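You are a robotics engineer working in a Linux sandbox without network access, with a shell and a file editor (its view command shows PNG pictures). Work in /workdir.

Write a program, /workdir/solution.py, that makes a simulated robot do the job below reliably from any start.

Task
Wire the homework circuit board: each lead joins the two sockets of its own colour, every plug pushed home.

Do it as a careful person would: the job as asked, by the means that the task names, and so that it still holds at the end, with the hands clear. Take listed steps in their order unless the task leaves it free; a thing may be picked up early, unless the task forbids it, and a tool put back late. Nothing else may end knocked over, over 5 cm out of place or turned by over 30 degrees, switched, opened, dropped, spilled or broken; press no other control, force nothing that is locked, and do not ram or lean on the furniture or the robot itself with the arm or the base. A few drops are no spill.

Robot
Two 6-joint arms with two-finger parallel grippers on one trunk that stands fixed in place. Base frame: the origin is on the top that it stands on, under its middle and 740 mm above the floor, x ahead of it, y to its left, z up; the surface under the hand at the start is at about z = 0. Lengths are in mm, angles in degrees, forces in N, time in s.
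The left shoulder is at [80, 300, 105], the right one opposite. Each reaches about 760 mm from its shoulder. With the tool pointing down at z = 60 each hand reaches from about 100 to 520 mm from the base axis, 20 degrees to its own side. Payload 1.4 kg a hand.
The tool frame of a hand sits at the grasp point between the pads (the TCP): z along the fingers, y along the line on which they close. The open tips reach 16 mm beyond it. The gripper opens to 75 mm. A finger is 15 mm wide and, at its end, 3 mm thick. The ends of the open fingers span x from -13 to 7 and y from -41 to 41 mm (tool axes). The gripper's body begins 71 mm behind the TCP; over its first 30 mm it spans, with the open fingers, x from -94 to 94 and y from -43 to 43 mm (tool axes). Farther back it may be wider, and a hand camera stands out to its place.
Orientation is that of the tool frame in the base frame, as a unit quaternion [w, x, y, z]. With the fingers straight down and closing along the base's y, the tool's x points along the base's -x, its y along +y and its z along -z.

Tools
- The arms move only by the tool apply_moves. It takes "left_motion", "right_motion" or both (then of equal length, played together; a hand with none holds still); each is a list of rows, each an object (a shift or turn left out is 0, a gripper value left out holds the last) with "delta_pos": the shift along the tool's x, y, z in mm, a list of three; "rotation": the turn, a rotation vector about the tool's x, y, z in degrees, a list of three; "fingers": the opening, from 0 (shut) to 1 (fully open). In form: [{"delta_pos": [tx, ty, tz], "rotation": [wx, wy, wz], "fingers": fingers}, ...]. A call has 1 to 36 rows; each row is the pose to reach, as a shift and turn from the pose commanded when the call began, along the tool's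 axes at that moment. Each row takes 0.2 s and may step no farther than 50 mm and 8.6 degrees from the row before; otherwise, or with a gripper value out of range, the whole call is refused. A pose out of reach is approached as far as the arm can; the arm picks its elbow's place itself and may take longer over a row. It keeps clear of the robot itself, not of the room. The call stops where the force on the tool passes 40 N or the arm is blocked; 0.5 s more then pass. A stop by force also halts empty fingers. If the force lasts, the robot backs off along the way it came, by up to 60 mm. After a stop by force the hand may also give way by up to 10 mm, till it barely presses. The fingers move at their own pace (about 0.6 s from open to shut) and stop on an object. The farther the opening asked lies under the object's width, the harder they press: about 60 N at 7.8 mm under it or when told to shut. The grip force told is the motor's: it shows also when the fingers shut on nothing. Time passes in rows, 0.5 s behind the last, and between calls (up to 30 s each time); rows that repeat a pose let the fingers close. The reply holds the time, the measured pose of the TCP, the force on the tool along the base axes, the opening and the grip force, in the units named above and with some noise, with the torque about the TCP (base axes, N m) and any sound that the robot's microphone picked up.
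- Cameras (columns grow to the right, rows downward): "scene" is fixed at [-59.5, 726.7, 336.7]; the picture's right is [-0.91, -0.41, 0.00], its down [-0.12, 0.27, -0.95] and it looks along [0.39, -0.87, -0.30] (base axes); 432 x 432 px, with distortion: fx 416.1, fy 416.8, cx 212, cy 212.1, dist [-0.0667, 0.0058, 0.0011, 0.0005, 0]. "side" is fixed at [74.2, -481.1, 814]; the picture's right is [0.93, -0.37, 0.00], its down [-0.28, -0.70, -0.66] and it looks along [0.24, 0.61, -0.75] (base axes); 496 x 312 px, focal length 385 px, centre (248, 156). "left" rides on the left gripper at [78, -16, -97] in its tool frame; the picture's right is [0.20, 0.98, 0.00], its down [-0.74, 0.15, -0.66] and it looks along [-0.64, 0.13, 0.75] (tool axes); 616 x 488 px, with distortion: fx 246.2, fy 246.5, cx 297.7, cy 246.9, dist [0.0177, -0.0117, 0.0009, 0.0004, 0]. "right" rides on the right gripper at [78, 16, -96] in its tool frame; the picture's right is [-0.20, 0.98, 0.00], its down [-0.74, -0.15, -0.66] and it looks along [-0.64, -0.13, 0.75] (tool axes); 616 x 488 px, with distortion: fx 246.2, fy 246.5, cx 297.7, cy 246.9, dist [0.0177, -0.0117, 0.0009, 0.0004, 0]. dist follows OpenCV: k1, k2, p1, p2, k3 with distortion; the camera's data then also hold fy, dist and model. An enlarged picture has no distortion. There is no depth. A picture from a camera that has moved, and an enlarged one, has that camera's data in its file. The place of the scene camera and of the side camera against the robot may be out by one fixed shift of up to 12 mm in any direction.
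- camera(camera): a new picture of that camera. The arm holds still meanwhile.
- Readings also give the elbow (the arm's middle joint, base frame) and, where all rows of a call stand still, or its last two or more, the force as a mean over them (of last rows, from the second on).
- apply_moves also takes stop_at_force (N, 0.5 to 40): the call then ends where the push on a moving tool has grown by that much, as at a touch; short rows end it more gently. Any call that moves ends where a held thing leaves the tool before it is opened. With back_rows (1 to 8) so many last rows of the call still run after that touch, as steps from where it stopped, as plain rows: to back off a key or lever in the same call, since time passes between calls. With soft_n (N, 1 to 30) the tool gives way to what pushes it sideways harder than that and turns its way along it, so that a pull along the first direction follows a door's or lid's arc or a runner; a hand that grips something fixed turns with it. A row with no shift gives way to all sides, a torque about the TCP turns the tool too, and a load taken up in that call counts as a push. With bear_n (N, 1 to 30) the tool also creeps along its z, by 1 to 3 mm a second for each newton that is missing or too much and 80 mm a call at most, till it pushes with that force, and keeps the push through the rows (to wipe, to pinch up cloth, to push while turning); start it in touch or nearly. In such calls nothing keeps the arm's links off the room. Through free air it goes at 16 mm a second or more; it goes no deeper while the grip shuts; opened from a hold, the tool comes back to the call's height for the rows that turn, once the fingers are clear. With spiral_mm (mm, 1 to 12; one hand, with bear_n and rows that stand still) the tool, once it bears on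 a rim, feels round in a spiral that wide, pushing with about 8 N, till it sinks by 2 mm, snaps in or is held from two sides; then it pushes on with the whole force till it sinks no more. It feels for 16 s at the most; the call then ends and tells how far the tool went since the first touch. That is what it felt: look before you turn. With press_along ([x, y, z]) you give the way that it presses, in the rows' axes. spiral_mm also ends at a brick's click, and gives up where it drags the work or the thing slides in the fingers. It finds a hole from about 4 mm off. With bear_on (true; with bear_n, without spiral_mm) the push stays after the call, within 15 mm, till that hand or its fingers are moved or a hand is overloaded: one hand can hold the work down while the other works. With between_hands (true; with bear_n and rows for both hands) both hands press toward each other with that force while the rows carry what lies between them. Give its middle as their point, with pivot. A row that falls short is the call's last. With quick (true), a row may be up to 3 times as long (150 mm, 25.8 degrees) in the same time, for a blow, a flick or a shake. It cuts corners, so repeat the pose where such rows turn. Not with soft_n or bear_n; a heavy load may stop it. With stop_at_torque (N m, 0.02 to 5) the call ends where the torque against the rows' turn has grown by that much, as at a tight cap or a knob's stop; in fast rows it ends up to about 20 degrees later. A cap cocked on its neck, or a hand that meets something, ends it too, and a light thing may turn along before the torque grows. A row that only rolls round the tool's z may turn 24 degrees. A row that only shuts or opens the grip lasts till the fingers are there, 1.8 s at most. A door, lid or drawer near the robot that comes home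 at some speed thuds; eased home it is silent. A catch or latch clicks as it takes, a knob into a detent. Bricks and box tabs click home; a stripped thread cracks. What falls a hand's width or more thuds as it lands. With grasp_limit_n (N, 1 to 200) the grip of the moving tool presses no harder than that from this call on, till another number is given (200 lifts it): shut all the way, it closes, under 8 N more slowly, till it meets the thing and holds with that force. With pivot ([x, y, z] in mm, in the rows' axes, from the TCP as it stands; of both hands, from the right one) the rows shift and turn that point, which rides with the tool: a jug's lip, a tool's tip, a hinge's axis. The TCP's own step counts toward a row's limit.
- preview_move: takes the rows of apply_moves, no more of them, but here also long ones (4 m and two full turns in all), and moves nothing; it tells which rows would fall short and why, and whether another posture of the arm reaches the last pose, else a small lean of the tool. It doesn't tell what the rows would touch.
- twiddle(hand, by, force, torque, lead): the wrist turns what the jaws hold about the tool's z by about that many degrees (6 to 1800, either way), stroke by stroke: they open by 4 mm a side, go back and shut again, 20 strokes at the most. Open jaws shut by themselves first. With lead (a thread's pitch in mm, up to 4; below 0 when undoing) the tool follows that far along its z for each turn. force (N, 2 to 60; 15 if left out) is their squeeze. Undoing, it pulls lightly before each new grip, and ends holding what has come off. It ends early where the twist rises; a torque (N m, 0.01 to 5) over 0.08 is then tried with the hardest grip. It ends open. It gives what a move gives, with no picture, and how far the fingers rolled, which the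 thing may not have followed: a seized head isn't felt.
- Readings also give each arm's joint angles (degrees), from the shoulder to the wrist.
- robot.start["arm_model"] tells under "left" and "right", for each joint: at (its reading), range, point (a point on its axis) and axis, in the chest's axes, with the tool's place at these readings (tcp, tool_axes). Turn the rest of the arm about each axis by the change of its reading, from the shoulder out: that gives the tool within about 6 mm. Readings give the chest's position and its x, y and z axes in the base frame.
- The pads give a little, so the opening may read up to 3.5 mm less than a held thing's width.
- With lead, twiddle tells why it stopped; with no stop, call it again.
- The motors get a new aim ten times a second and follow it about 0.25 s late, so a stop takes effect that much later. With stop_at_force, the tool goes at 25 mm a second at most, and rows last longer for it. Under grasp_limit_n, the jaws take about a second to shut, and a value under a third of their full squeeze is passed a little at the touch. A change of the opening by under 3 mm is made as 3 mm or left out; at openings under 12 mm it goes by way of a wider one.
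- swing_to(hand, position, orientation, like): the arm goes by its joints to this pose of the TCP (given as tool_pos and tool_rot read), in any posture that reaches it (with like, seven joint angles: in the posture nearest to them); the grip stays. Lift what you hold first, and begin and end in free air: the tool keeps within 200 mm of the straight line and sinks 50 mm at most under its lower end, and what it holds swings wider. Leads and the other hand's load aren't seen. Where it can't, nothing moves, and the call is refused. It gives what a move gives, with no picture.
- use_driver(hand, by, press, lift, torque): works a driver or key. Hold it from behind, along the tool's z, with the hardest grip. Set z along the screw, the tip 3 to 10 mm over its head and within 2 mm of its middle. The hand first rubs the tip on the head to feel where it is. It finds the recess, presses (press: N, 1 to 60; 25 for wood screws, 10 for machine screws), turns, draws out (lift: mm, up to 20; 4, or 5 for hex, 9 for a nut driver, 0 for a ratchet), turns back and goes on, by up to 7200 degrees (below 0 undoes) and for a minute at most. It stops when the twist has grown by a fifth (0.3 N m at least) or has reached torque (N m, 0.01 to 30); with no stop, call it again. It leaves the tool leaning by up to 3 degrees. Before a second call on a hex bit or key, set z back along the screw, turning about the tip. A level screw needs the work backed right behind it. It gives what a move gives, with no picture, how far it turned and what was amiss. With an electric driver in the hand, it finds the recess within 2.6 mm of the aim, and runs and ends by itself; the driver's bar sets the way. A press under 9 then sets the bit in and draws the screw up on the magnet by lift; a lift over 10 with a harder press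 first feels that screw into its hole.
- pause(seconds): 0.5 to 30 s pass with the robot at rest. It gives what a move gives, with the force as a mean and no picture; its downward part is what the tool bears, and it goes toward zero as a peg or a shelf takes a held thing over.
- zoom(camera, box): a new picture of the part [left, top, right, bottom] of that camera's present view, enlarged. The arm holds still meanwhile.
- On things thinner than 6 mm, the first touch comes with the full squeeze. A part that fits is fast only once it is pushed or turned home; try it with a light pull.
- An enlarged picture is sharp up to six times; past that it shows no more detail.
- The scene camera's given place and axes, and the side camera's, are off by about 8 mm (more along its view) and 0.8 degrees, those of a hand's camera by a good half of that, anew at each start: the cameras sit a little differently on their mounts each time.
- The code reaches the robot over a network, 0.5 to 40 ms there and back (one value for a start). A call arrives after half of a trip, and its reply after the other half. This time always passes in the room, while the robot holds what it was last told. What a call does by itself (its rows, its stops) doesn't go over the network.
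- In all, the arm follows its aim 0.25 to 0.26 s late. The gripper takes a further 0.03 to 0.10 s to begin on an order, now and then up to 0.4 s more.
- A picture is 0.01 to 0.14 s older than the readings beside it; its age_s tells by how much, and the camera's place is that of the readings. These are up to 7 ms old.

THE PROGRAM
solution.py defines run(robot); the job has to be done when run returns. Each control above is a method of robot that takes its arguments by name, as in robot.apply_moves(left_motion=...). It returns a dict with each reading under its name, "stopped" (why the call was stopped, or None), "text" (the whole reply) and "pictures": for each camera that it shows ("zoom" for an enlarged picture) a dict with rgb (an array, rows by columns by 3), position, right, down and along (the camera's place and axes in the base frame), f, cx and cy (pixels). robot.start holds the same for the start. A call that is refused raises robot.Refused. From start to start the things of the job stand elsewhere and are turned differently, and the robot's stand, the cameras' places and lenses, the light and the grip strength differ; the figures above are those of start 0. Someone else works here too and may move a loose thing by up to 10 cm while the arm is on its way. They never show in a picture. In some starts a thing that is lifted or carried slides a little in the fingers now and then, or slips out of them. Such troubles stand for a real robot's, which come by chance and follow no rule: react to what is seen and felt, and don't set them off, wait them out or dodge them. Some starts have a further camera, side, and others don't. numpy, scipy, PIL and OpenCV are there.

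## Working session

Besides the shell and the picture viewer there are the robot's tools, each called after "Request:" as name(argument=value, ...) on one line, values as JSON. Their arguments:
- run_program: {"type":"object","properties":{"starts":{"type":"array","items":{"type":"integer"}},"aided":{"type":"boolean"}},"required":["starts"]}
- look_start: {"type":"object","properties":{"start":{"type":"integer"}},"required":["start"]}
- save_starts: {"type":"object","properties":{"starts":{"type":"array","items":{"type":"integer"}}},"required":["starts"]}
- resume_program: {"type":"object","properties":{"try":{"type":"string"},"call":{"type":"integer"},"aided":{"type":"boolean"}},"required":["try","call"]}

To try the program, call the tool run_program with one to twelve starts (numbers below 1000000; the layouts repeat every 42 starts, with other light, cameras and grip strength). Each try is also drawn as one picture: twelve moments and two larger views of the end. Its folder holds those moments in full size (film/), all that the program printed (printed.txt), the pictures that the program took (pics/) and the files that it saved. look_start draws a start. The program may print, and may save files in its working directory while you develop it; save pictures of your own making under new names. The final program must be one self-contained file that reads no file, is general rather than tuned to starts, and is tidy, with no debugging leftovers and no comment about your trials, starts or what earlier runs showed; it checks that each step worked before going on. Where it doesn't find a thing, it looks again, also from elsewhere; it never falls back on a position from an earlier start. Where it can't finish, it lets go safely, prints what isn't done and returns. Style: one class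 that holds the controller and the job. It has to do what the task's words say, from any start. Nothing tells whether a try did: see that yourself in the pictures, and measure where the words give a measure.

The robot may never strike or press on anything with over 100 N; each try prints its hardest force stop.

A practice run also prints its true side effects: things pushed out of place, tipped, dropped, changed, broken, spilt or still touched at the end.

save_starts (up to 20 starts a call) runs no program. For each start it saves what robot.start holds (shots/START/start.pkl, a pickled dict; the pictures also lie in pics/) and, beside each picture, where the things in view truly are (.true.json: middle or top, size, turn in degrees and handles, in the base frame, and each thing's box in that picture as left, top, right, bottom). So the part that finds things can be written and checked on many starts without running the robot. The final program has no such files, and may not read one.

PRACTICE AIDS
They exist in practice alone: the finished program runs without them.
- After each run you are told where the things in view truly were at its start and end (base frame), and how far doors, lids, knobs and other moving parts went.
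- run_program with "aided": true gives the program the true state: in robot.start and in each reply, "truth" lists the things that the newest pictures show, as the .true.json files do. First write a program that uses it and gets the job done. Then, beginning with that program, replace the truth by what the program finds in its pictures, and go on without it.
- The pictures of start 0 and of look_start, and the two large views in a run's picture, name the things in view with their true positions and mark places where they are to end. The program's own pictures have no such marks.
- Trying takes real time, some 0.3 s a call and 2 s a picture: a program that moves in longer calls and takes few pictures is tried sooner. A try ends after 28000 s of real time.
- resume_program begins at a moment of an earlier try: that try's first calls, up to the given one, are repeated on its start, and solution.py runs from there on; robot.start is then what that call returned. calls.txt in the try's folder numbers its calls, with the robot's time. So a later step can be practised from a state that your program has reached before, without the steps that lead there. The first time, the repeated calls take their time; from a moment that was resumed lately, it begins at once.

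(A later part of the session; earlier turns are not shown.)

```bash
cd /workdir; cat src/00_head.py src/10_geom.py src/20_motion.py
```

```text
"""Wires the homework circuit board: every banana plug goes into a socket of its own colour.

The program calibrates both arms against the printed panel, finds the plugs with the hand
cameras, lays awkward ones down afresh, and pushes each one home under visual guidance.

Frames: all planning is done in the true base frame (mm, degrees). The panel frame has its
origin in the middle of the socket row, x into the board, y to the left and z up. A plug is
described by the middle of its barrel and the unit vector toward its pin.
"""
from types import SimpleNamespace

import cv2
import numpy as np
from scipy.spatial.transform import Rotation


class BoardWirer:
    """The controller of both arms and the wiring job."""

    HANDS = ("left", "right")
    JOINTS = [0, 1, 3, 4, 5, 6]          # the six real joints among the seven that are read
    UP = np.array([0.0, 0.0, 1.0])

    # The panel, from left to right.
    SOCKET_COLOURS = ("yellow", "blue", "red", "black", "red", "yellow", "blue", "black")
    PITCH, DISC_RADIUS, SOCKET_HEIGHT = 41.0, 12.1, 44.0
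    FRAME_LINES = (32.2, -37.9)
    SOCKETS = np.outer(3.5 - np.arange(8), [0.0, PITCH, 0.0])
    PAINT = {"yellow": (190, 150, 25), "blue": (50, 90, 165), "red": (170, 35, 35),
             "black": (50, 48, 45), "panel": (175, 172, 160)}

    # The board and what stands on it as boxes in the panel frame, and bare places on its top.
    BODY = ((0, -170, -80), (100, 170, 37))
    FITTINGS = [((30, 101, 0), (74, 145, 47)), ((39, 110, 0), (65, 136, 81)), ((24, 13, 0), (80, 69, 70)),
                ((30, -57, 0), (74, -25, 55)), ((31, -144, 0), (73, -102, 55))]
    BARE_SPOTS = np.array([(x, y, 36.0) for x, y in ((20, 154), (32, 156), (16, 123), (20, 88), (34, 86), (20, -8),
                                                     (34, -7), (22, -79), (36, -79), (16, -123), (20, -154),
                                                     (32, -156))])

    # A plug along its axis, from the middle of the barrel.
    RADIUS, PIN_RADIUS, FRONT, REAR, TIP = 6.0, 2.0, 14.0, -14.0, 30.0
    CORD_LENGTH, CORD_WIDTH = 400.0, 3.5
    CELL = 1.5                           # of the map of the table

    # The hand, in tool axes.
    FINGER_OUTLINE = np.array([(-29.2, 0, -14), (-6.5, 0, 16), (6, 0, 16),
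                               (6, 2.3, 16), (6, 7.2, -10.5), (6, 11.9, -22)])
    FULL_OPENING = 75.0
    STIFFNESS = np.array([80.0, 80.0, 80.0, 10.0, 10.0, 10.0])     # of the joints, N m per radian

    # The job.
    FEEL_FORCE, HOLD_FORCE, PUSH_FORCES = 3.5, 32.0, (9.0, *range(13, 30, 2))
    PUSH_TILT = 35.0                     # the fingers lean so far, to keep the hand off the board
    APPROACH = (22.0, 20.0)              # a pin comes from so far before and above its socket, over any cord there
    HOME_GAP = 0.6                       # a barrel that is seen no farther off the panel is home
    LEEWAY = 14.0                        # a hand that trails its aim farther in free air is caught on something
    MOST_STEPS, MOST_STRIKES = 70, 16

    # Layout of the calibration state: one block for each hand, then the panel's x, y, z, yaw.
    BLOCK = 18
    SPREAD = [2.5] * 6 + [4.0, 4.0, 8.0] + [0.5] * 3 + [0.5] * 3 + [3.5, 3.0, 2.0]
    MID_POSTURE = np.array([0.0, 10.0, 100.0, 55.0, 90.0, 0.0])

    class Trouble(Exception):
        """A step did not work out."""

    def __init__(self, robot):
        self.robot = robot
        self.reading = robot.start
        self.chains = {hand: self.build_chain(hand) for hand in self.HANDS}
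        self.mounts = {hand: self.read_mount(hand) for hand in self.HANDS}
        self.state = np.r_[np.zeros(2 * self.BLOCK + 2), self.SOCKET_HEIGHT, 0.0]
        self.cov = np.diag(np.r_[self.SPREAD, self.SPREAD, 200.0, 200.0, 1.0, 30.0] ** 2)
        self.outline = self.panel_outline()
        self.hull = self.hand_hull()
        self.table_grid = np.stack(np.meshgrid(np.arange(40, 600, self.CELL), np.arange(-345, 470, self.CELL), 0.0,
                                               indexing="ij"), -1)[:, :, 0]
        self.aims = {hand: self.joints(hand) for hand in self.HANDS}
        self.board_known = False
        self.panel_seen = False          # whether the latest look for the panel showed it
        self.seated = set()
        self.hints = []                  # where loose plugs were last seen
        self.mess = np.zeros(self.table_grid.shape[:2], np.float32)
        self.held = None                 # the plug in a hand, in that hand's tool frame
        self.holder = None               # the hand that presses on the board
        self.leeway = {}                 # for the hands that have been among the leads
        self.clicked = False             # whether a plug was heard to go home
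        self.gaps = {}                   # how far the plugs in the sockets were seen to stand off
        self.calibrated = set()
        self.failed_holds = {hand: np.zeros(len(self.BARE_SPOTS)) for hand in self.HANDS}
        self.repeats = [0] * len(self.SOCKETS)
        self.setbacks = dict.fromkeys(self.SOCKET_COLOURS, 0)        # failed steps with each lead
        self.strikes = dict.fromkeys(self.SOCKET_COLOURS, 0)         # those since its last good step
        self.dice = np.random.default_rng(0)

    # ------------------------------------------------------------------ geometry

    @staticmethod
    def turn(vector):
        """Rotation matrices from rotation vectors in degrees."""
        return Rotation.from_rotvec(np.radians(vector)).as_matrix()

    @staticmethod
    def turn_vector(matrix):
        return np.degrees(Rotation.from_matrix(matrix).as_rotvec())

    @staticmethod
    def unit(vector):
        return vector / (np.linalg.norm(vector, axis=-1, keepdims=True) + 1e-12)

    @staticmethod
    def bearing(vector):
        return np.degrees(np.arctan2(vector[..., 1], vector[..., 0]))

    @staticmethod
    def towards(bearing):
        angle = np.radians(bearing)
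        return np.stack([np.cos(angle), np.sin(angle), 0 * angle], -1)

    @staticmethod
    def wrap(angle):
        return (angle + 180.0) % 360.0 - 180.0

    @staticmethod
    def attitude(heading, tilt, roll=0.0):
        """Tool axes with the camera looking along the heading, the fingers tilted that way and rolled to its left."""
        angles = np.stack(np.broadcast_arrays(heading, roll, np.negative(tilt)), -1)
        return Rotation.from_euler("ZXY", angles, degrees=True).as_matrix() * (-1.0, 1.0, -1.0)

    @staticmethod
    def combinations(*values):
        return [grid.ravel().astype(float) for grid in np.meshgrid(*values, indexing="ij")]

    @classmethod
    def align(cls, start, goal):
        """The least rotation that takes one unit vector to another."""
        normal = np.cross(start, goal)
        return cls.turn(cls.unit(normal) * np.degrees(np.arctan2(np.linalg.norm(normal), start @ goal)))

    @staticmethod
    def jacobian(function, at, step=1e-3):
        value = function(at)
        return value, np.stack([(function(at + step * e) - value) / step for e in np.eye(len(at))], -1)

    # ------------------------------------------------------------------ arm model

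    def build_chain(self, hand):
        model = self.robot.start["arm_model"][hand]
        chest = np.array(self.robot.start["chest position"])
        axes = self.unit(np.array(model["axis"])[self.JOINTS])
        skews = np.array([np.cross(np.eye(3), axis) for axis in axes])
        points, tcp = np.array(model["point"])[self.JOINTS] + chest, np.array(model["tcp"]) + chest
        return SimpleNamespace(
            at=np.array(model["at"])[self.JOINTS], limits=np.array(model["range"])[self.JOINTS], points=points,
            axes=axes, skews=skews, squares=skews @ skews, tcp=tcp, levers=np.cross(axes, tcp - points),
            tool=Rotation.from_matrix(np.array(model["tool_axes"]).T).as_matrix())

    def forward(self, hand, joints, links=False):
        """Tool poses for joint angles of shape (..., 6); with links, also the joints' places and axes."""
        chain = self.chains[hand]
        angles = np.radians(joints - chain.at)[..., None, None]
        turns = np.eye(3) + np.sin(angles) * chain.skews + (1 - np.cos(angles)) * chain.squares
        rot, shift, places, axes = np.eye(3), np.zeros(np.shape(joints)[:-1] + (3,)), [], []
        for i, point in enumerate(chain.points):
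            places.append(rot @ point + shift)
            rot = rot @ turns[..., i, :, :]
            shift = places[-1] - rot @ point
            axes.append(rot @ chain.axes[i])
        pose = rot @ chain.tcp + shift, rot @ chain.tool
        return pose + (np.stack(places, -2), np.stack(axes, -2)) if links else pose

    def inverse(self, hand, pos, rot, guess=None, rounds=20):
        """Joint angles for tool poses, whatever the limits, and how far they miss the poses."""
        chain = self.chains[hand]
        pos, rot = np.asarray(pos, float), np.asarray(rot, float)
        if guess is None:
            swing = self.bearing(pos + rot @ [-44.0, 0.0, -166.0] - chain.points[0])
            heading = self.bearing(rot[..., 1]) - 90.0
            guess = self.MID_POSTURE + np.zeros(pos.shape[:-1] + (6,))
            guess[..., 0] = swing * np.sign(chain.axes[0, 2])
            guess[..., 5] = self.wrap(heading - swing) * np.sign(chain.axes[5, 2])
        joints = np.array(guess, float)
        for _ in range(rounds):
            now, axes_now, places, axes = self.forward(hand, joints, links=True)
            twist = Rotation.from_matrix(rot @ np.swapaxes(axes_now, -1, -2)).as_rotvec()
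            error = np.concatenate([pos - now, 200 * twist], -1)
            miss = np.linalg.norm(error, axis=-1)
            if miss.max() < 0.005:
                break
            jac = np.concatenate([np.cross(axes, now[..., None, :] - places), 200 * axes], -1)
            step = np.linalg.solve(jac @ np.swapaxes(jac, -1, -2) + 30 * np.eye(6), jac @ error[..., None])
            step = np.degrees(step[..., 0])
            joints += step / np.maximum(1, np.abs(step).max(-1, keepdims=True) / 25)
            joints[..., 2] = np.maximum(joints[..., 2], 12.0)
        return joints, miss

    def errors(self, hand, state=None):
        """The calibrated errors of one arm and its camera. In the start posture the TCP is read about right."""
        block = (self.state if state is None else state)[self.HANDS.index(hand) * self.BLOCK:]
        return SimpleNamespace(offsets=block[:6], camera_shift=block[6:9], camera_turn=block[9:12],
                               sag=np.r_[0, block[12:15], 0, 0] / 50,
                               shift=block[15:18] - np.radians(block[:6]) @ self.chains[hand].levers)

    def faded(self, hand, joints, shift):
        """What is left of an arm's error of place at these postures: it fades where the arm is stretched."""
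        pos, _, places, axes = self.forward(hand, joints, links=True)
        jac = np.concatenate([np.cross(axes, pos[..., None, :] - places), 200 * axes], -1)
        turns = np.linalg.solve(jac @ np.swapaxes(jac, -1, -2) + np.eye(6), jac[..., :3] @ shift[:, None])
        return shift / np.maximum(np.degrees(np.abs(turns).max(-2)) / 9.0, 1.0)

    def true_pose(self, hand, joints, state=None, links=False):
        """Where the tool truly is at these joint readings."""
        error = self.errors(hand, state)
        pos, *rest = self.forward(hand, joints + error.offsets + error.sag * (joints - self.MID_POSTURE), links)
        return (pos + self.faded(hand, joints, error.shift), *rest)

    def solve(self, hand, pos, rot):
        """Joint readings that truly give these poses, and the least room left to a joint limit."""
        error, true = self.errors(hand), None
        shift = error.shift
        for _ in range(5):
            true, miss = self.inverse(hand, pos - shift, rot, true, 20 if true is None else 3)
            joints = (true - error.offsets + error.sag * self.MID_POSTURE) / (1 + error.sag)
            change = self.faded(hand, joints, error.shift) - shift
            shift = shift + 0.8 * change
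            if np.abs(change).max() < 0.2 and miss.max() < 0.5:
                break
        return joints, np.where(miss < 0.5, self.room(hand, joints), -90.0)

    def room(self, hand, joints):
        limits = self.chains[hand].limits
        room = np.minimum(joints - limits[:, 0], limits[:, 1] - joints)
        room[..., 2] = np.minimum(room[..., 2] - 20, (joints[..., 2] - 21) / 2.2)   # the elbow is best half bent
        return room.min(-1)

    def strain(self, hand, joints, force, point):
        """How far past their place the joints must be aimed to exert a force at a point, both in tool axes."""
        pos, rot, places, axes = self.forward(hand, joints, links=True)
        levers = np.cross(axes, (pos + rot @ point)[..., None, :] - places) / 1000
        return np.degrees((levers @ rot @ force[..., None])[..., 0] / self.STIFFNESS)

    def strength(self, hand, joints, direction, point):
        """The force that an arm can exert before it trails its aim so far that it counts as blocked."""
        strain = self.strain(hand, joints, direction, point)
        (pos, rot), (aim, aim_rot) = self.forward(hand, joints), self.forward(hand, joints + strain)
        turn = np.linalg.norm(self.turn_vector(aim_rot @ np.swapaxes(rot, -1, -2)), axis=-1)
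        return 1 / np.max([np.linalg.norm(aim - pos, axis=-1) / 190, np.abs(strain).max(-1) / 28, turn / 45], axis=0)

    def read_pose(self, hand):
        w, x, y, z = self.reading[hand + "_tool_rot"]
        return np.array(self.reading[hand + "_tool_pos"]), Rotation.from_quat([x, y, z, w]).as_matrix()

    def joints(self, hand):
        """The present joint readings, refined by the finer reading of the tool's pose."""
        rough = np.array(self.reading[hand + "_joint angles"])[self.JOINTS]
        return self.inverse(hand, *self.read_pose(hand), rough)[0]

    def pose(self, hand):
        return self.true_pose(hand, self.joints(hand))

    def width(self, hand):
        return self.reading[hand + "_width"]

    def panel(self, state=None):
        """Origin and axes of the panel."""
        state = self.state if state is None else state
        return state[-4:-1], self.turn([0, 0, state[-1]])

    def socket(self, index):
        origin, axes = self.panel()
        return origin + axes @ self.SOCKETS[index]

    def other(self, hand):
        return self.HANDS[1 - self.HANDS.index(hand)]

    # ------------------------------------------------------------------ clearance

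    @staticmethod
    def hand_hull():
        """Balls round the hand as rows of x, y, z, radius and the side of the finger that carries them."""
        finger = [(3, 1.5, 13, 2), (-3, 1.5, 13, 2), (2, 3, 2, 4), (-15, 3, 2, 4), (0, 5, -12, 6),
                  (-16, 5, -12, 6), (-29, 5, -12, 6), (-3, 9, -28, 9), (-24, 9, -28, 9), (-43, 9, -28, 9),
                  (-8, 13, -47, 14), (-36, 16, -47, 14), (-62, 22, -45, 12), (-82, 30, -55, 12)]
        balls = [(x, side * y, z, r, side) for x, y, z, r in finger for side in (-1, 1)]
        balls += [(x, y, -82, 19, 0) for x in (-12, -44, -76) for y in (-32, 0, 32)]
        balls += [(-44, 0, z, 34, 0) for z in (-120, -165, -205, -240)]
        balls += [(10, 0, -125, 16, 0), (45, 0, -115, 20, 0), (84, -14, -103, 17, 0), (84, 14, -103, 17, 0)]
        return np.array(balls, float)

    def hull_points(self, pos, rot, opening):
        local = self.hull[:, :3] + np.multiply.outer(np.multiply.outer(opening, self.hull[:, 4]), [0, 0.5, 0])
        return np.asarray(pos)[..., None, :] + local @ np.swapaxes(rot, -1, -2)

    @staticmethod
    def box_distance(points, low, high):
        outside = np.maximum(np.asarray(low) - points, points - np.asarray(high))
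        return np.linalg.norm(np.maximum(outside, 0), axis=-1) + np.minimum(outside.max(-1), 0)

    def foot_distance(self, points):
        """Distance from points to the pole in the robot's middle and to the feet of its arms."""
        gaps = [self.box_distance(points, (-45, -45, -50), (45, 45, 900))]
        for chain in self.chains.values():
            foot = chain.points[0] * (1, 1, 0)
            gaps.append(self.box_distance(points, foot - (60, 45, 50), foot + (45, 45, 150)))
        return np.min(gaps, axis=0)

    def foot_gap(self, pos, rot):
        return (self.foot_distance(self.hull_points(pos, rot, 25.0)) - self.hull[:, 3]).min(-1)

    def obstacle_distance(self, points, body=True):
        """Distance from points to the board, the things on it, the plugs in it, the robot's feet and their plates."""
        gaps = [self.foot_distance(points)]
        gaps += [self.box_distance(points - chain.points[0] * (1, 1, 0), (-40, -102, -50), (38, 102, 12))
                 for chain in self.chains.values()]
        if self.board_known:
            origin, axes = self.panel()
            local = (points - origin) @ axes
            boxes = [self.BODY] * body + self.FITTINGS + self.plug_boxes()
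            gaps += [self.box_distance(local, low, high) for low, high in boxes]
        return np.min(gaps, axis=0)

    def plug_boxes(self):
        return [(self.SOCKETS[i] + (-36, -6, -6), self.SOCKETS[i] + (0, 6, 6)) for i in self.seated]

    def clearance(self, pos, rot, opening, body=True):
        """Room between the hand at these poses and the fixed obstacles."""
        return (self.obstacle_distance(self.hull_points(pos, rot, opening), body) - self.hull[:, 3]).min(-1)

    def arm_balls(self, hand, joints):
        """Centres and radii of balls round a whole arm, with the motor that stands out from its wrist."""
        pos, rot, places, axes = self.true_pose(hand, joints, links=True)
        steps = np.linspace(0, 1, 6)[:, None]
        links = [places[..., i:i + 1, :] * (1 - steps) + places[..., i + 1:i + 2, :] * steps for i in (1, 2)]
        wrist, shaft = places[..., 4:5, :], axes[..., 4:5, :]
        outward = shaft * np.sign(((wrist - places[..., 5:, :]) * shaft).sum(-1, keepdims=True))
        centres = np.concatenate([self.hull_points(pos, rot, 30.0), *links, wrist + [[0], [38]] * outward], -2)
        return centres, np.r_[self.hull[:, 3] + 4, [45.0] * 12, 38.0, 38.0]

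    def arm_gap(self, hand, joints, other_joints=None):
        """Room between one arm at these joint angles and the other arm, by default where it stands."""
        other = self.other(hand)
        mine, radii = self.arm_balls(hand, joints)
        theirs, their_radii = self.arm_balls(other, self.joints(other) if other_joints is None else other_joints)
        gaps = np.linalg.norm(mine[..., None, :] - theirs, axis=-1) - radii[:, None] - their_radii
        return gaps.min((-1, -2))

    # ------------------------------------------------------------------ motion

    def command(self, name, **arguments):
        """Calls one of the robot's controls and gives its reply."""
        try:
            return getattr(self.robot, name)(**arguments)
        except self.robot.Refused as refusal:
            raise self.Trouble(f"{name} was refused: {refusal}") from refusal

    def send(self, hand, rows, **options):
        """Plays rows with one hand and keeps the readings. Gives why the move was stopped, or None."""
        self.reading = self.command("apply_moves", **{hand + "_motion": rows}, **options)
        self.clicked |= "snap" in str(self.reading.get("heard"))
        if self.reading["stopped"]:
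            self.aims[hand] = self.joints(hand)
        return self.reading["stopped"]

    def sample_path(self, hand, route, stride):
        """Joint angles along a route, at most a stride (mm) and a lawful turn apart."""
        path = []
        for start, end in zip(route, route[1:]):
            fine = np.linspace(start, end, 21)
            pos, rot = self.forward(hand, fine)
            shift = np.linalg.norm(np.diff(pos, axis=0), axis=1).max() * 20
            turn = np.linalg.norm(self.turn_vector(rot[1:] @ np.swapaxes(rot[:-1], 1, 2)), axis=1).max() * 20
            count = int(np.ceil(max(shift / stride, turn / min(7.5, stride / 3), 1)))
            path += list(np.linspace(start, end, count + 1)[1:]) + [end]
        return np.array(path[:-1])

    def rows(self, hand, path, last):
        """Postures as rows of a move, counted from a posture that stands for the present aim."""
        origin, axes = self.forward(hand, last)
        pos, rot = self.forward(hand, path)
        return [{"delta_pos": shift.tolist(), "rotation": turn.tolist()}
                for shift, turn in zip((pos - origin) @ axes, self.turn_vector(axes.T @ rot))]

    def play(self, hand, path, last, opening=None):
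        for first in range(0, len(path), 22):
            chunk = path[first:first + 22]
            rows = self.rows(hand, chunk, last)
            if opening is not None:
                rows[0]["fingers"] = opening / self.FULL_OPENING
            if self.send(hand, rows):
                raise self.Trouble(f"the {hand} hand was {self.reading['stopped']}")
            last = self.aims[hand] = chunk[-1]

    def permitted(self, hand, pos, rot):
        """Whether the robot, which keeps its arms off its own body, lets a hand come down to a pose."""
        if self.foot_gap(pos, rot) > 70:
            return True
        start, goal = self.joints(hand), self.solve(hand, pos - 4 * self.UP, rot)[0]
        path = np.vstack([np.linspace(start, self.raised(hand, goal, 150.0, 0.0), 6)[1:], goal])
        try:
            return "body" not in self.robot.preview_move(**{hand + "_motion": self.rows(hand, path, start)})["text"]
        except self.robot.Refused:
            return False

    def follow(self, hand, route, stride=35.0, opening=None, start=None):
        """Moves through joint-space waypoints, by default counted from where the arm is read to be."""
        start = self.joints(hand) if start is None else start
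        self.play(hand, self.sample_path(hand, [start] + list(route), stride), start, opening)

    def move(self, hand, pos, rot, stride=15.0, opening=None):
        """A short, direct move to a true pose."""
        joints, room = self.solve(hand, pos, rot)
        if room < -20:
            raise self.Trouble(f"the {hand} hand cannot reach {np.round(pos)}")
        limits = self.chains[hand].limits
        self.follow(hand, [np.clip(joints, limits[:, 0] + 0.5, limits[:, 1] - 0.5)], stride, opening)

    def within_reach(self, hand, pos, rot):
        """This place for the tool, or one a little toward the shoulder where the arm would be too short."""
        inward = self.unit((self.chains[hand].points[0] - pos) * (1, 1, 0))
        places = pos + np.outer((0, 4, 8, 15), inward)
        return places[np.argmax(self.solve(hand, places, np.array([rot] * len(places)))[1] > 0.5)]

    def shift(self, hand, by):
        """Shifts a hand without turning it."""
        pos, rot = self.pose(hand)
        self.move(hand, self.within_reach(hand, pos + by, rot), rot)

    def exert(self, hand, force=(0.0, 0.0, 0.0), point=(0.0, 0.0, 0.0), goal=None):
        """Aims the soft joints so that at a posture, by default the present one, the hand exerts this force."""
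        goal = self.joints(hand) if goal is None else goal
        aim = goal + self.strain(hand, goal, np.array(force), np.array(point))
        self.follow(hand, [aim], stride=12.0, start=self.aims[hand])

    def lag(self, hand):
        """Where the tool is, from where it is aimed."""
        return self.read_pose(hand)[0] - self.forward(hand, self.aims[hand])[0]

    def relax(self, hand):
        """Takes the load off a hand where it stands."""
        for _ in range(2):
            if np.linalg.norm(self.lag(hand)) > 4.0:
                self.exert(hand)

    def raised(self, hand, joints, height, retreat):
        """A posture like this one, drawn back from the board and at least so high, with the elbow still bent."""
        chain, (pos, rot) = self.chains[hand], self.true_pose(hand, joints)
        pos = np.r_[pos[:2], max(pos[2], height)] - retreat * self.panel()[1][:, 0]
        inward = self.unit((chain.points[0] - pos) * (1, 1, 0))
        for lifted, room in zip(*self.solve(hand, pos + np.outer((0, 15, 30, 50), inward), np.array([rot] * 4))):
            if room > -60 and lifted[2] > 30:
                return np.clip(lifted, chain.limits[:, 0] + 2, chain.limits[:, 1] - 2)
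        return joints

    def route_to(self, hand, goal, lowest, opening=None):
        """Joint-space waypoints that reach a posture clear of everything, or None."""
        start, opening = self.joints(hand), self.width(hand) if opening is None else opening
        best, best_room = None, -np.inf
        for height in (lowest, 110.0, 150.0, 180.0):
            for back_out, back_in in ((0, 0), (50, 0), (0, 50), (50, 50), (110, 110), (-50, -50), (-90, -90)):
                route = [self.raised(hand, start, height, back_out), self.raised(hand, goal, height, back_in), goal]
                path = np.vstack([start, self.sample_path(hand, [start] + route, 12.0)])
                pos, rot = self.true_pose(hand, path)
                above = (self.hull_points(pos, rot, opening)[..., 2] - self.hull[:, 3]).min(-1) - 12
                gaps = np.minimum(self.clearance(pos, rot, opening), self.arm_gap(hand, path))
                if self.held and self.held.hand == hand:
                    gaps = np.minimum(gaps, self.obstacle_distance(pos + rot @ self.tip(self.held)))
                # Near its two ends the path need not be clearer than these ends are.
                ends = [np.linalg.norm(pos - pos[i], axis=1) + 2 * np.abs(path - path[i]).max(1) for i in (0, -1)]
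                room = min((gap - np.minimum.reduce([np.full(len(path), wanted), gap[0] - 2 + 0.1 * ends[0],
                                                     gap[-1] - 2 + 0.1 * ends[1]])).min()
                           for gap, wanted in ((gaps, 22.0), (above, 14.0)))
                if room >= 0:
                    return route
                if room > best_room:
                    best, best_room = route, room
        return best if best_room > -10 else None

    def glide(self, hand, route, stride, opening):
        """Follows a route through free air. A hand that has been among the leads goes in stages, and back if held."""
        start = self.joints(hand)
        path = np.vstack([start, self.sample_path(hand, [start] + route, stride)])
        way = np.cumsum(np.linalg.norm(np.diff(self.forward(hand, path)[0], axis=0), axis=1))
        stages = way // 60 * (hand in self.leeway)
        for stage in np.unique(stages):
            rows = 1 + np.flatnonzero(stages == stage)
            self.play(hand, path[rows], path[rows[0] - 1], opening)
            if np.linalg.norm(self.lag(hand)) > self.leeway.get(hand, np.inf):
                self.leeway[hand] += 4.0
                self.play(hand, path[rows[-1] - 1::-1], path[rows[-1]])
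                raise self.Trouble(f"something holds the {hand} hand back")

    def snagged(self, hand):
        return self.leeway.get(hand, 0.0) > self.LEEWAY

    def travel(self, hand, pos, rot, lowest=60.0, stride=35.0, opening=None):
        """Goes to a true pose by way of free air."""
        goal, room = self.solve(hand, self.within_reach(hand, pos, rot), rot)
        route = self.route_to(hand, goal, lowest, opening) if room > 0 else None
        if route is None:
            raise self.Trouble(f"no free way for the {hand} hand to {np.round(pos)}")
        self.glide(hand, route, stride, opening)

    def set_jaws(self, hand, opening, limit=200.0):
        """Moves the fingers, which press no harder than a limit. Gives the opening that they come to."""
        self.send(hand, [{"fingers": opening / self.FULL_OPENING}] * 2, grasp_limit_n=limit)
        return self.width(hand)

    def parking(self, hand):
        side = 1 if hand == "left" else -1
        return np.array([270.0, side * 400.0, 190.0]), self.attitude(side * 20, 20)

    def parked(self, hand):
        return np.linalg.norm(self.pose(hand)[0] - self.parking(hand)[0]) < 30

    def park(self, hand):
        """Takes a hand out to its own side."""
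        if not self.parked(hand):
            self.travel(hand, *self.parking(hand), lowest=110.0, stride=45.0)
            self.leeway.pop(hand, None)
```

```bash
cd /workdir; cat src/80_handle.py
```

```text
    # ------------------------------------------------------------------ handling plugs

    def touch_down(self, hand, pos, rot):
        """Lowers a hand till it rests lightly on what lies at about the height of this pose."""
        self.move(hand, pos - self.UP, rot, stride=8.0)
        for depth in (6.0, 11.0, 16.0):
            height = self.pose(hand)[0][2]
            self.follow(hand, [self.solve(hand, pos - depth * self.UP, rot)[0]], start=self.aims[hand])
            if height - self.pose(hand)[0][2] < 2.5:
                break
        rest = np.r_[pos[:2], self.pose(hand)[0][2]]
        self.follow(hand, [self.solve(hand, rest, rot)[0]], start=self.aims[hand])

    def pick(self, grip):
        """Takes a loose plug between the fingertips and lifts it."""
        hand, plug, prop = grip.hand, grip.plug, self.prop(grip.plug)

        def pose(centre, height):
            heading = self.bearing(plug.axis) + grip.flip + grip.skew
            pos, rot = self.grip_pose(centre, heading, grip.tilt, grip.ahead, grip.roll, grip.opening)
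            return pos + height * self.UP, rot

        self.park(self.other(hand))
        # Upright fingers hide the plug unless they are wide open; leaning ones stay narrow, to gather no leads.
        roomy = [opening for opening in (60.0, 46.0, 34.0) if grip.tilt < 20
                 and min(self.clearance(*pose(plug.centre, height), opening) for height in (45.0, 20.0)) > 10]
        self.travel(hand, *pose(plug.centre, 45.0), lowest=90.0, opening=max(roomy + [grip.opening]))
        view = self.close_look(hand, plug.centre, 45.0)
        seen = (None if prop else self.inspect(view, plug)) or self.retrace(view, plug, 18)
        if abs(seen.axis @ plug.axis) < 0.9:
            raise self.Trouble(f"the {plug.colour} plug does not lie as it was seen")
        seen.axis *= np.sign(seen.axis @ plug.axis)
        plug = seen
        self.move(hand, *pose(plug.centre, 18.0 + prop), opening=grip.opening)
        view = self.close_look(hand, plug.centre, 32.0)
        plug = self.retrace(view, plug, 7)
        self.hints = [hint for hint in self.hints if np.linalg.norm(hint.centre - plug.centre) > 20]
        # The touch tells how high the table is, and so how far along the line of sight the plug lies.
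        centre, sight, table = plug.centre, plug.centre - view.origin, plug.centre[2] - self.RADIUS - prop
        for again in range(3):
            if again:
                self.move(hand, *pose(centre, table + 7.0), stride=8.0)
            self.touch_down(hand, *pose(centre, table))
            pos, rot = self.pose(hand)
            table = pos[2] - self.fingertip_depth(rot, grip.opening)
            centre = plug.centre + 0.7 * (table + self.RADIUS + prop - plug.centre[2]) * sight / sight[2]
            if np.linalg.norm(pose(centre, table)[0] - pos) < 3.0:
                break
        if prop:
            self.move(hand, *pose(centre, table + prop), stride=8.0)
            pos, rot = self.pose(hand)
        axis = self.unit(plug.axis @ rot * (1, 0, 1))
        self.held = self.grasp(hand, plug.colour, (centre - pos) @ rot * (1, 0, 1), axis, grip)
        # After many setbacks a doubtful grip is worth a try.
        alone = self.pinch(hand) or self.setbacks[plug.colour] > 6 and self.holds_barrel(hand)
        if alone:
            self.clamp(hand)
        if not self.holds_barrel(hand):
            self.let_go()
            self.expect(plug.colour, centre)
            raise self.Trouble(f"the fingers did not close on the {plug.colour} plug")
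        self.shift(hand, 45 * self.UP - 10 * self.urgent(plug) * self.panel()[1][:, 0])
        self.check_held()
        if not (alone or grip.landing):
            raise self.Trouble(f"something is caught in the fingers with the {plug.colour} plug")

    def holds_barrel(self, hand):
        return 8.7 < self.width(hand) < 13.0

    def pinch(self, hand):
        """Shuts the jaws gently. Gives whether they hold a barrel alone, which yields less than a cord beside it."""
        self.leeway[hand] = self.LEEWAY
        for again in range(2):          # the first pinch may have to straighten the barrel
            if again:
                self.set_jaws(hand, 17.0)
            light = self.set_jaws(hand, 0.0, 6.0)
            if light < 1.5 * self.RADIUS or light - self.set_jaws(hand, 0.0, 22.0) < 1.15:
                return self.holds_barrel(hand)
        return False

    def clamp(self, hand):
        """Squeezes a pinched barrel hard. The last opening spares the cord if the barrel slips out."""
        for opening in (0.0, self.CORD_WIDTH):
            self.set_jaws(hand, opening)

    def check_held(self):
        if not self.holds_barrel(self.held.hand):
            raise self.Trouble(f"the {self.held.colour} plug has slipped")

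    def expect(self, colour, point):
        """Notes that a plug should lie on the table under a point."""
        self.hints.append(SimpleNamespace(colour=colour, centre=np.r_[point[:2], self.RADIUS], score=2.0))

    def let_go(self):
        """Opens the fingers a little and takes them off the plug."""
        hand, self.held = self.held.hand, None
        self.set_jaws(hand, 24.0)
        self.shift(hand, 30 * self.UP - 15 * self.pose(hand)[1][:, 2])

    def lay_down(self, pos, rot):
        """Lays the held plug on the table, with the tool at this pose."""
        grip = self.held
        close = grip.source and np.linalg.norm((pos - grip.source.pose[0])[:2]) < 65
        self.travel(grip.hand, pos + 35 * self.UP, rot, lowest=0.0 if close else 90.0, stride=25.0)
        self.touch_down(grip.hand, pos, rot)
        self.let_go()
        self.expect(grip.colour, pos + rot @ grip.centre)

    def tug(self, pieces, point):
        """Draws a lead away from a point by one of these pieces of its cord. Gives whether a hand can reach one."""
        grips = [grip for piece in pieces for hand in self.HANDS
                 for grip in self.plan_grips(piece, hand, False) if grip.tilt < 25]
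        grips.sort(key=lambda grip: grip.cost + np.linalg.norm(grip.plug.centre - point) / 25)
        grip = self.first_permitted(grips)
        landing = grip and self.beside(grip, self.unit((grip.plug.centre - point) * (1, 1, 0)))
        if not landing:
            return False
        hand, piece, (pos, rot) = grip.hand, grip.plug, grip.pose
        self.park(self.other(hand))
        self.travel(hand, pos + 30 * self.UP, rot, lowest=90.0, opening=grip.opening)
        self.touch_down(hand, pos, rot)
        self.held = self.grasp(hand, piece.colour, (piece.centre - pos) @ rot, piece.axis @ rot, grip)
        self.pinch(hand)
        if not self.CORD_WIDTH - 1.2 < self.width(hand) < self.CORD_WIDTH + 2.2:
            self.let_go()
            raise self.Trouble(f"the fingers did not close on the {piece.colour} cord")
        self.lay_down(*landing)
        return True

    def draw_out(self, colour, plugs):
        """Draws a plug that cannot be taken into the open by its cord. One that was not found may lie on the board."""
        tails = [SimpleNamespace(colour=colour, centre=plug.centre - 30 * plug.axis, axis=plug.axis, view=plug.view)
                 for plug in plugs[:1] if self.dice.random() < 0.7]
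        point = plugs[0].centre if plugs else self.socket(self.free_sockets(colour)[0])
        if not (self.tug(tails, point) or self.tug(self.find_cord(colour, point)[:48:4], point)):
            raise self.Trouble(f"no hand can take the {colour} cord")

    def hold_board(self, push):
        """Presses the board down on the table with the other hand's shut fingers. Gives whether they rest on it."""
        hand, rot, corner, spot = push.holder, push.rot, self.FINGER_OUTLINE[2], self.BARE_SPOTS[push.spot]
        origin, axes = self.panel()
        planned = origin + axes @ spot - rot @ corner
        self.travel(hand, planned + 50 * self.UP, rot, lowest=150.0, opening=0.0)
        self.holder = hand
        self.locate_socket(push.hand, push.index)
        origin, axes = self.panel()
        pos = origin + axes @ spot - rot @ corner
        if np.linalg.norm(pos - planned) > 10:
            return False
        self.move(hand, pos + 22 * self.UP, rot)
        self.touch_down(hand, pos, rot)
        rest = self.joints(hand)
        for share in (0.4, 0.7, 1.0):
            self.exert(hand, -share * push.force * rot[2], corner, rest)
            now, rot_now = self.pose(hand)
            tip = (now + rot_now @ corner - origin) @ axes
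            near = min(self.box_distance(tip * (1, 1, 0) + 45 * self.UP, *box) for box in self.FITTINGS)
            if not (tip[0] > 4 and abs(tip[1]) < 167 and abs(tip[2] - spot[2]) < 10 + 10 * share and near > 2):
                self.failed_holds[hand][push.spot] += 1
                return False
        return True

    def free_board(self):
        if self.holder:
            hand, self.holder = self.holder, None
            self.relax(hand)
            self.shift(hand, 30 * self.UP)
            self.park(hand)

    def locate_socket(self, hand, index):
        """Looks at the panel, which may have been moved, and gives the place and the inward axis of a socket."""
        view = self.snap(hand)
        self.loosen_panel(3.0, 1.0)
        fit = self.see_panel(view)
        if fit is None:
            raise self.Trouble("the panel is not to be seen")
        return self.seen_socket(view, fit, index), view.axes @ fit.axes[:, 0]

    def offset(self, grip, socket):
        """Where the tip of the held plug is, from a socket, in the panel's axes."""
        pos, rot = self.pose(grip.hand)
        return (pos + rot @ self.tip(grip) - socket) @ self.panel()[1]

    def pin_aims(self, push, places, force, leans=(0.0, 0.0, 0.0)):
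        """Joint aims that press the tip of the held plug along its axis with a force, at these places and leans."""
        grip = self.held
        places, leans = np.broadcast_arrays(places, leans)
        rot = self.socket_pose(grip, places, 0.0, push.roll)[1]
        rot = self.turn(leans) @ self.align(rot @ grip.axis, push.inward) @ rot
        joints = self.solve(grip.hand, places - rot @ self.tip(grip), rot)[0]
        return joints + self.strain(grip.hand, joints, force * grip.axis, self.tip(grip))

    def spiral(self, radius, count, phase=0.0):
        """Vectors in the panel's plane that circle in from a radius to nothing."""
        angles = phase + 0.62 * np.arange(count)
        circle = np.stack([0 * angles, np.cos(angles), np.sin(angles)], -1) @ self.panel()[1].T
        return np.linspace(radius, 0, count)[:, None] * circle

    def bring_to_socket(self):
        """Carries the held plug in front of a free socket of its colour, and gives the plan for pushing it in."""
        grip, hand = self.held, self.held.hand
        self.see_held(grip)
        for _ in range(3):
            holds = self.hold_options(self.other(hand))
            plans = [self.plan_push(grip, index, holds) for index in self.free_sockets(grip.colour)]
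            if not any(plans):
                raise self.Trouble(f"the {grip.colour} plug cannot be pushed in as it is held")
            push = min(filter(None, plans), key=lambda plan: plan.cost + plan.overhang)
            planned = self.socket(push.index)
            stands = [self.socket_pose(grip, planned + rise * self.UP, gap, push.roll, dip)
                      for gap, rise, dip in ((70, 22, 30), (55, 22, 30), (45, 20, 35), (45, 20, 20), (30, 20, 0))]
            stand = next((stand for stand in stands if self.solve(hand, *stand)[1] > 3), stands[-1])
            self.travel(hand, *stand, lowest=90.0, stride=25.0)
            self.check_held()
            slid = self.see_held(grip)
            if np.linalg.norm(self.locate_socket(hand, push.index)[0] - planned) < 10 and slid < 7:
                return push
        raise self.Trouble("the board or the held plug keeps moving")

    def touch_panel(self, push):
        """Sets the pin on the panel just above its socket. Gives the place aimed at and that of the hole."""
        grip, hand = self.held, self.held.hand
        socket = self.socket(push.index)
        for gap, rise, touch in ((*self.APPROACH, False), (13.0, 6.0, True), (13.0, 11.0, True)):
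            self.move(hand, *self.socket_pose(grip, socket + rise * self.UP, gap, push.roll), stride=8.0)
            self.check_held()
            self.see_held(grip)
            planned = socket
            socket, push.inward = self.locate_socket(hand, push.index)
            if np.linalg.norm(socket - planned) > 20:
                raise self.Trouble("the board has moved")
            if not touch:
                continue
            place = socket + rise * self.UP
            self.follow(hand, [self.pin_aims(push, place, force) for force in (0.0, self.FEEL_FORCE)], stride=6.0)
            socket, push.inward = self.locate_socket(hand, push.index)
            depth = self.offset(grip, socket)[0]
            if depth > 9.0:
                self.draw_back(push, socket)
                raise self.Trouble(f"the pin of the {grip.colour} plug did not meet the panel")
            if depth < 3.5 or rise > 10:
                break
            self.draw_back(push, socket)        # the pin may have slipped into the hole: touch higher up
        # The camera tells the tip's direction well but its distance badly; the touch supplies that.
        sight = self.pose(hand)[1] @ (self.tip(grip) - self.camera_in_tool(hand)[0])
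        return place, socket + sight / (sight @ push.inward) * depth

    def feel_for_hole(self, push, place, hole):
        """Rubs the pin round on the panel in shrinking spirals till it sinks in. Gives whether it did."""
        grip, axes = self.held, self.panel()[1]
        for radius in (2.5, 4.0, 5.5, 7.0, 9.0):
            place = place - axes @ (self.offset(grip, hole) * (0, 1, 1))
            places = place + self.spiral(radius, 22, radius)
            self.play(grip.hand, self.pin_aims(push, places, self.FEEL_FORCE), self.aims[grip.hand])
            if self.offset(grip, hole)[0] > 2.7:
                return True
        return False

    def plug_in(self, push):
        """Guides the pin of the held plug into its socket and pushes it home, or as far as it will go."""
        grip = self.held
        for _ in range(2):
            place, hole = self.touch_panel(push)
            if not self.feel_for_hole(push, place, hole):
                self.draw_back(push, hole)
                continue
            grip.index = push.index
            if self.push_home(push, hole) or not self.pull_out(push, hole):
                return
        raise self.Trouble(f"the {grip.colour} plug did not go into its socket")

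    def draw_back(self, push, hole):
        """Takes the pin straight back from the panel, or out of its socket."""
        grip, normal = self.held, self.panel()[1][:, 0]
        pos, rot = self.pose(grip.hand)
        tip = pos + rot @ self.tip(grip)
        if self.offset(grip, hole)[0] > 3.0:
            self.follow(grip.hand, [self.pin_aims(push, tip, -4.0)], stride=10.0, start=self.aims[grip.hand])
        self.follow(grip.hand, [self.pin_aims(push, tip - 30 * normal, 0.0)], stride=10.0, start=self.aims[grip.hand])

    def pull_out(self, push, hole, forces=()):
        """Draws the held plug out of its socket, if need be with these forces. Gives whether it came out."""
        grip = self.held
        place = hole + self.panel()[1] @ self.offset(grip, hole)
        for force in forces:
            if self.offset(grip, hole)[0] > 3.0:
                self.wobble(push, place, -force)
        self.draw_back(push, hole)
        self.check_held()
        self.relax(grip.hand)
        if self.offset(grip, self.locate_socket(grip.hand, push.index)[0])[0] <= 0:
            self.seated.discard(push.index)
            grip.index = None
        return grip.index is None

    def wobble(self, push, place, force):
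        """Presses the held plug toward a place with a force, rocking it a little against the friction."""
        hand, aims = self.held.hand, self.pin_aims(push, place, force, self.spiral(2.5, 16, force))
        lead_in = self.sample_path(hand, [self.aims[hand], aims[0]], 12.0)
        self.play(hand, np.vstack([lead_in, aims]), self.aims[hand])

    def push_home(self, push, hole):
        """Pushes the held plug in, harder step by step. Gives whether it went home."""
        grip, hand, full = self.held, self.held.hand, self.TIP - self.FRONT
        home = hole + self.panel()[1] @ np.r_[full, self.offset(grip, hole)[1:]]
        most = self.strength(hand, self.joints(hand), grip.axis, self.tip(grip))
        self.clicked, depth = False, np.inf
        for force in self.PUSH_FORCES:
            self.wobble(push, home, min(force, most))
            before, depth = depth, self.offset(grip, hole)[0]
            board_slid = depth > full + 0.35 * force + 1.5
            enough = board_slid or force > most or np.linalg.norm(self.reading[hand + "_ft_force"]) > 30
            if enough or self.clicked or depth > before + 7.0:
                break
        if not enough:                  # the snap comes a little before the barrel meets the panel
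            self.wobble(push, home, min(force + 1.5, most))
        self.relax(hand)
        if self.clicked:
            return True
        self.see_held(grip)
        miss = self.offset(grip, self.locate_socket(hand, push.index)[0]) - (full, 0, 0)
        return self.holds_barrel(hand) and (np.abs(miss) < (7, 4, 5)).all()
```

```bash
cd /workdir; cat src/90_job.py
```

```text
    # ------------------------------------------------------------------ the job

    def wire(self, colour):
        """Puts one more plug of a colour into a socket, or lays it down so that this can be done next."""
        plugs, strikes = self.find_plugs(colour), self.strikes[colour]
        for plug in plugs if strikes else []:
            self.measure_slope(plug)
        self.confirm_board()
        grip = plugs and strikes % 5 < 4 and self.plan(list(filter(self.urgent, plugs)) or plugs)
        if not grip:
            if strikes and self.free_sockets(colour):
                self.draw_out(colour, plugs)
            raise self.Trouble(f"no {colour} plug lay where a hand could take it")
        self.pick(grip)
        if grip.landing:
            self.lay_down(*grip.landing)
        else:
            self.insert()

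    def insert(self):
        """Puts the held plug into a free socket of its colour."""
        for _ in range(3):
            self.free_board()
            push = self.bring_to_socket()
            if self.hold_board(push):
                self.plug_in(push)
                self.leave_socket()
                return
        raise self.Trouble("the board cannot be held")

    def leave_socket(self):
        """Takes both hands off a plug that is in a socket, and looks at it."""
        index = self.held.index
        self.set_jaws(self.held.hand, 24.0)
        self.seated.add(index)
        self.gaps.pop(index, None)
        self.free_board()
        self.let_go()
        self.check_sockets([index])

    def reseat(self, index, afresh):
        """Takes hold of a plug that stands off its socket, and pushes it home or puts it in afresh."""
        self.seated.discard(index)
        grips = [self.usual_grip(hand, self.SOCKET_COLOURS[index]) for hand in self.HANDS]
        plans = [(self.plan_push(grip, index, self.hold_options(self.other(grip.hand))), grip) for grip in grips]
        self.seated.add(index)
        if not any(push for push, _ in plans):
            raise self.Trouble(f"no hand can reach the plug in socket {index + 1}")
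        push, grip = min((plan for plan in plans if plan[0]), key=lambda plan: plan[0].cost)
        hand, gap = grip.hand, self.gaps[index] + self.FRONT - self.TIP
        self.park(push.holder)
        pos, rot = self.socket_pose(grip, self.socket(index), gap, push.roll)
        self.travel(hand, pos + 30 * self.UP - 20 * self.panel()[1][:, 0], rot, lowest=100.0, opening=26.0)
        for rise in (14.0, 0.0, 0.0):
            socket, push.inward = self.locate_socket(hand, index)
            self.move(hand, *self.socket_pose(grip, socket + rise * self.UP, gap, push.roll), stride=8.0)
        self.held, grip.index = grip, index
        self.pinch(hand)
        self.check_held()
        self.clamp(hand)
        self.see_held(grip)
        if not self.hold_board(push):
            raise self.Trouble("the board cannot be held")
        if afresh and self.pull_out(push, socket, self.PUSH_FORCES[:-2]):
            self.insert()
        else:
            self.push_home(push, self.locate_socket(hand, index)[0] if afresh else socket)
            self.leave_socket()

    def check_sockets(self, indices):
        """Looks how far the plugs in these sockets stand off the panel, from other sides where they are hidden."""
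        for aside in (0.0, 45.0, -45.0):
            point = np.mean([self.socket(i) for i in indices], axis=0) + self.panel()[1] @ (-20, aside, 0)
            view = self.overlook(point, 140.0)
            fit = view and self.fit_panel(view, *self.panel())
            if not fit:
                self.confirm_board()
            for index in indices if fit else []:
                gap = self.standoff(view, fit, index)
                if gap is not None:
                    self.seated.add(index)
                    self.gaps[index] = min(gap, self.gaps.get(index, gap))
                elif fit.rims[index] >= 22:         # nothing hides the disc: the socket is empty
                    self.seated.discard(index)
            indices = [index for index in indices if index in self.seated and self.gaps.get(index, 99) > self.HOME_GAP]
            if not indices:
                return

    def proud_plugs(self):
        return [index for index in sorted(self.seated) if self.gaps.get(index, 0.0) > self.HOME_GAP]

    def review(self):
        """Looks at all the sockets afresh. Gives whether nothing is left to be tried."""
        self.gaps = {}
        for indices in ([0, 1, 2], [3, 4], [5, 6, 7]):
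            self.check_sockets(indices)
        return not (self.next_colour() or self.proud_plugs())

    def put_away(self, choosy):
        """Lays a plug that is still in a hand on the table, if choosy on a free place, or leaves it in its socket."""
        held = self.held
        if held is None:
            return
        if held.index is not None:
            self.leave_socket()
            return
        pos, rot = self.pose(held.hand)
        if self.width(held.hand) < self.CORD_WIDTH + 0.7:
            self.expect(held.colour, pos)
            self.let_go()
            return
        plug = SimpleNamespace(colour=held.colour, centre=pos + rot @ held.centre, axis=rot @ held.axis)
        flip = 0.0 if held.axis[0] < 0 else 180.0
        tilt = np.clip(np.degrees(np.arctan(-held.axis[2] / held.axis[0])), -25.0, 42.0)
        grip = SimpleNamespace(hand=held.hand, plug=plug, flip=flip, tilt=tilt, ahead=self.lead_in_fingers(tilt),
                               cost=0.0, landing=None)
        if choosy and held.source and self.snagged(held.hand):
            grip.landing = self.beside(held.source)
        elif choosy:
            self.plan_landing(grip, self.landings(plug, self.plan_pushes(held.colour)))
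        if not grip.landing:
            back = max(75 - self.box_distance((pos - self.panel()[0]) @ self.panel()[1], *self.BODY), 0)
            grip.landing = self.grip_pose(pos - back * self.panel()[1][:, 0], self.bearing(rot[:, 1]) - 90, tilt, 0.0)
        self.lay_down(*grip.landing)

    def shed(self, hand):
        """Draws an empty hand straight away from the sockets, so that a lead slides off its fingers."""
        self.park(self.other(hand))
        turn, tilt = self.combinations(range(-60, 61, 15), range(30, 66, 7))
        rot = self.attitude(self.state[-1] + turn, tilt)
        places = [self.panel()[0] - distance * rot[:, :, 2] for distance in (130.0, 250.0)]
        room = np.min([np.minimum(self.solve(hand, pos, rot)[1], self.clearance(pos, rot, self.FULL_OPENING) / 3)
                       for pos in places], axis=0)
        best = np.argmax(np.minimum(room, 12) - tilt / 10 - np.abs(turn) / 30)
        for pos in places:
            self.travel(hand, pos[best], rot[best], opening=self.FULL_OPENING)

    def recover(self):
        """Leaves both hands empty and clear after a step that failed."""
        for choosy in (True, True, False, False):
            try:
                for hand in self.HANDS:
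                    self.relax(hand)
                self.free_board()
                self.put_away(choosy)
                for hand in filter(self.snagged, self.HANDS):
                    self.shed(hand)
                return
            except self.Trouble as trouble:
                print(trouble)
        if self.held:
            self.set_jaws(self.held.hand, 24.0)
            self.held = None

    def next_colour(self):
        """Plugs at the panel's foot come first, then a lead that is half done; leads that gave much trouble wait."""
        def rank(colour):
            urgent = any(hint.colour == colour and self.urgent(hint) for hint in self.hints)
            return self.setbacks[colour] // 6, not urgent, len(self.free_sockets(colour))

        # Red goes last: with its sockets closest together, its loop reaches farthest over the loose plugs.
        return min((colour for colour in ("black", "blue", "yellow", "red")
                    if self.free_sockets(colour) and self.strikes[colour] < self.MOST_STRIKES), key=rank, default=None)

    def prepare(self):
        """Calibrates the arms that are not calibrated yet, and takes a first look at the plugs."""
        for hand in self.HANDS if not self.board_known else []:
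            if self.pose(hand)[0][2] < 170:
                self.leave_start(hand)
        for hand in self.HANDS[::-1]:
            if hand not in self.calibrated:
                self.park(self.other(hand))
                self.calibrate(hand)
                self.calibrated.add(hand)
        if not (self.hints or self.seated):
            self.survey_foot()

    def step(self):
        """Does the next piece of the job. Gives whether it is over."""
        self.prepare()
        self.confirm_board()
        colour, proud = self.next_colour(), self.proud_plugs()
        if proud and self.repeats[proud[0]] < 5:
            # Where pressing does not help, a cord may be caught behind the barrel.
            self.repeats[proud[0]] += 1
            self.reseat(proud[0], afresh=self.repeats[proud[0]] % 2 == 0)
        elif colour:
            try:
                self.wire(colour)
                self.strikes[colour] = 0
            except self.Trouble:
                self.setbacks[colour] += 1
                self.strikes[colour] += 1
                raise
        else:
            return bool(proud) or self.review()
        return False

    def run(self):
        for _ in range(self.MOST_STEPS):
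            try:
                if self.step():
                    break
            except self.Trouble as trouble:
                print(trouble)
                self.recover()
        for hand in self.HANDS * 2:
            try:
                self.park(hand)
            except self.Trouble as trouble:
                print(trouble)
        for index, colour in enumerate(self.SOCKET_COLOURS):
            if index not in self.seated or index in self.proud_plugs():
                print(f"Not done: the {colour} plug is not home in socket {index + 1} from the left.")


def run(robot):
    BoardWirer(robot).run()
```

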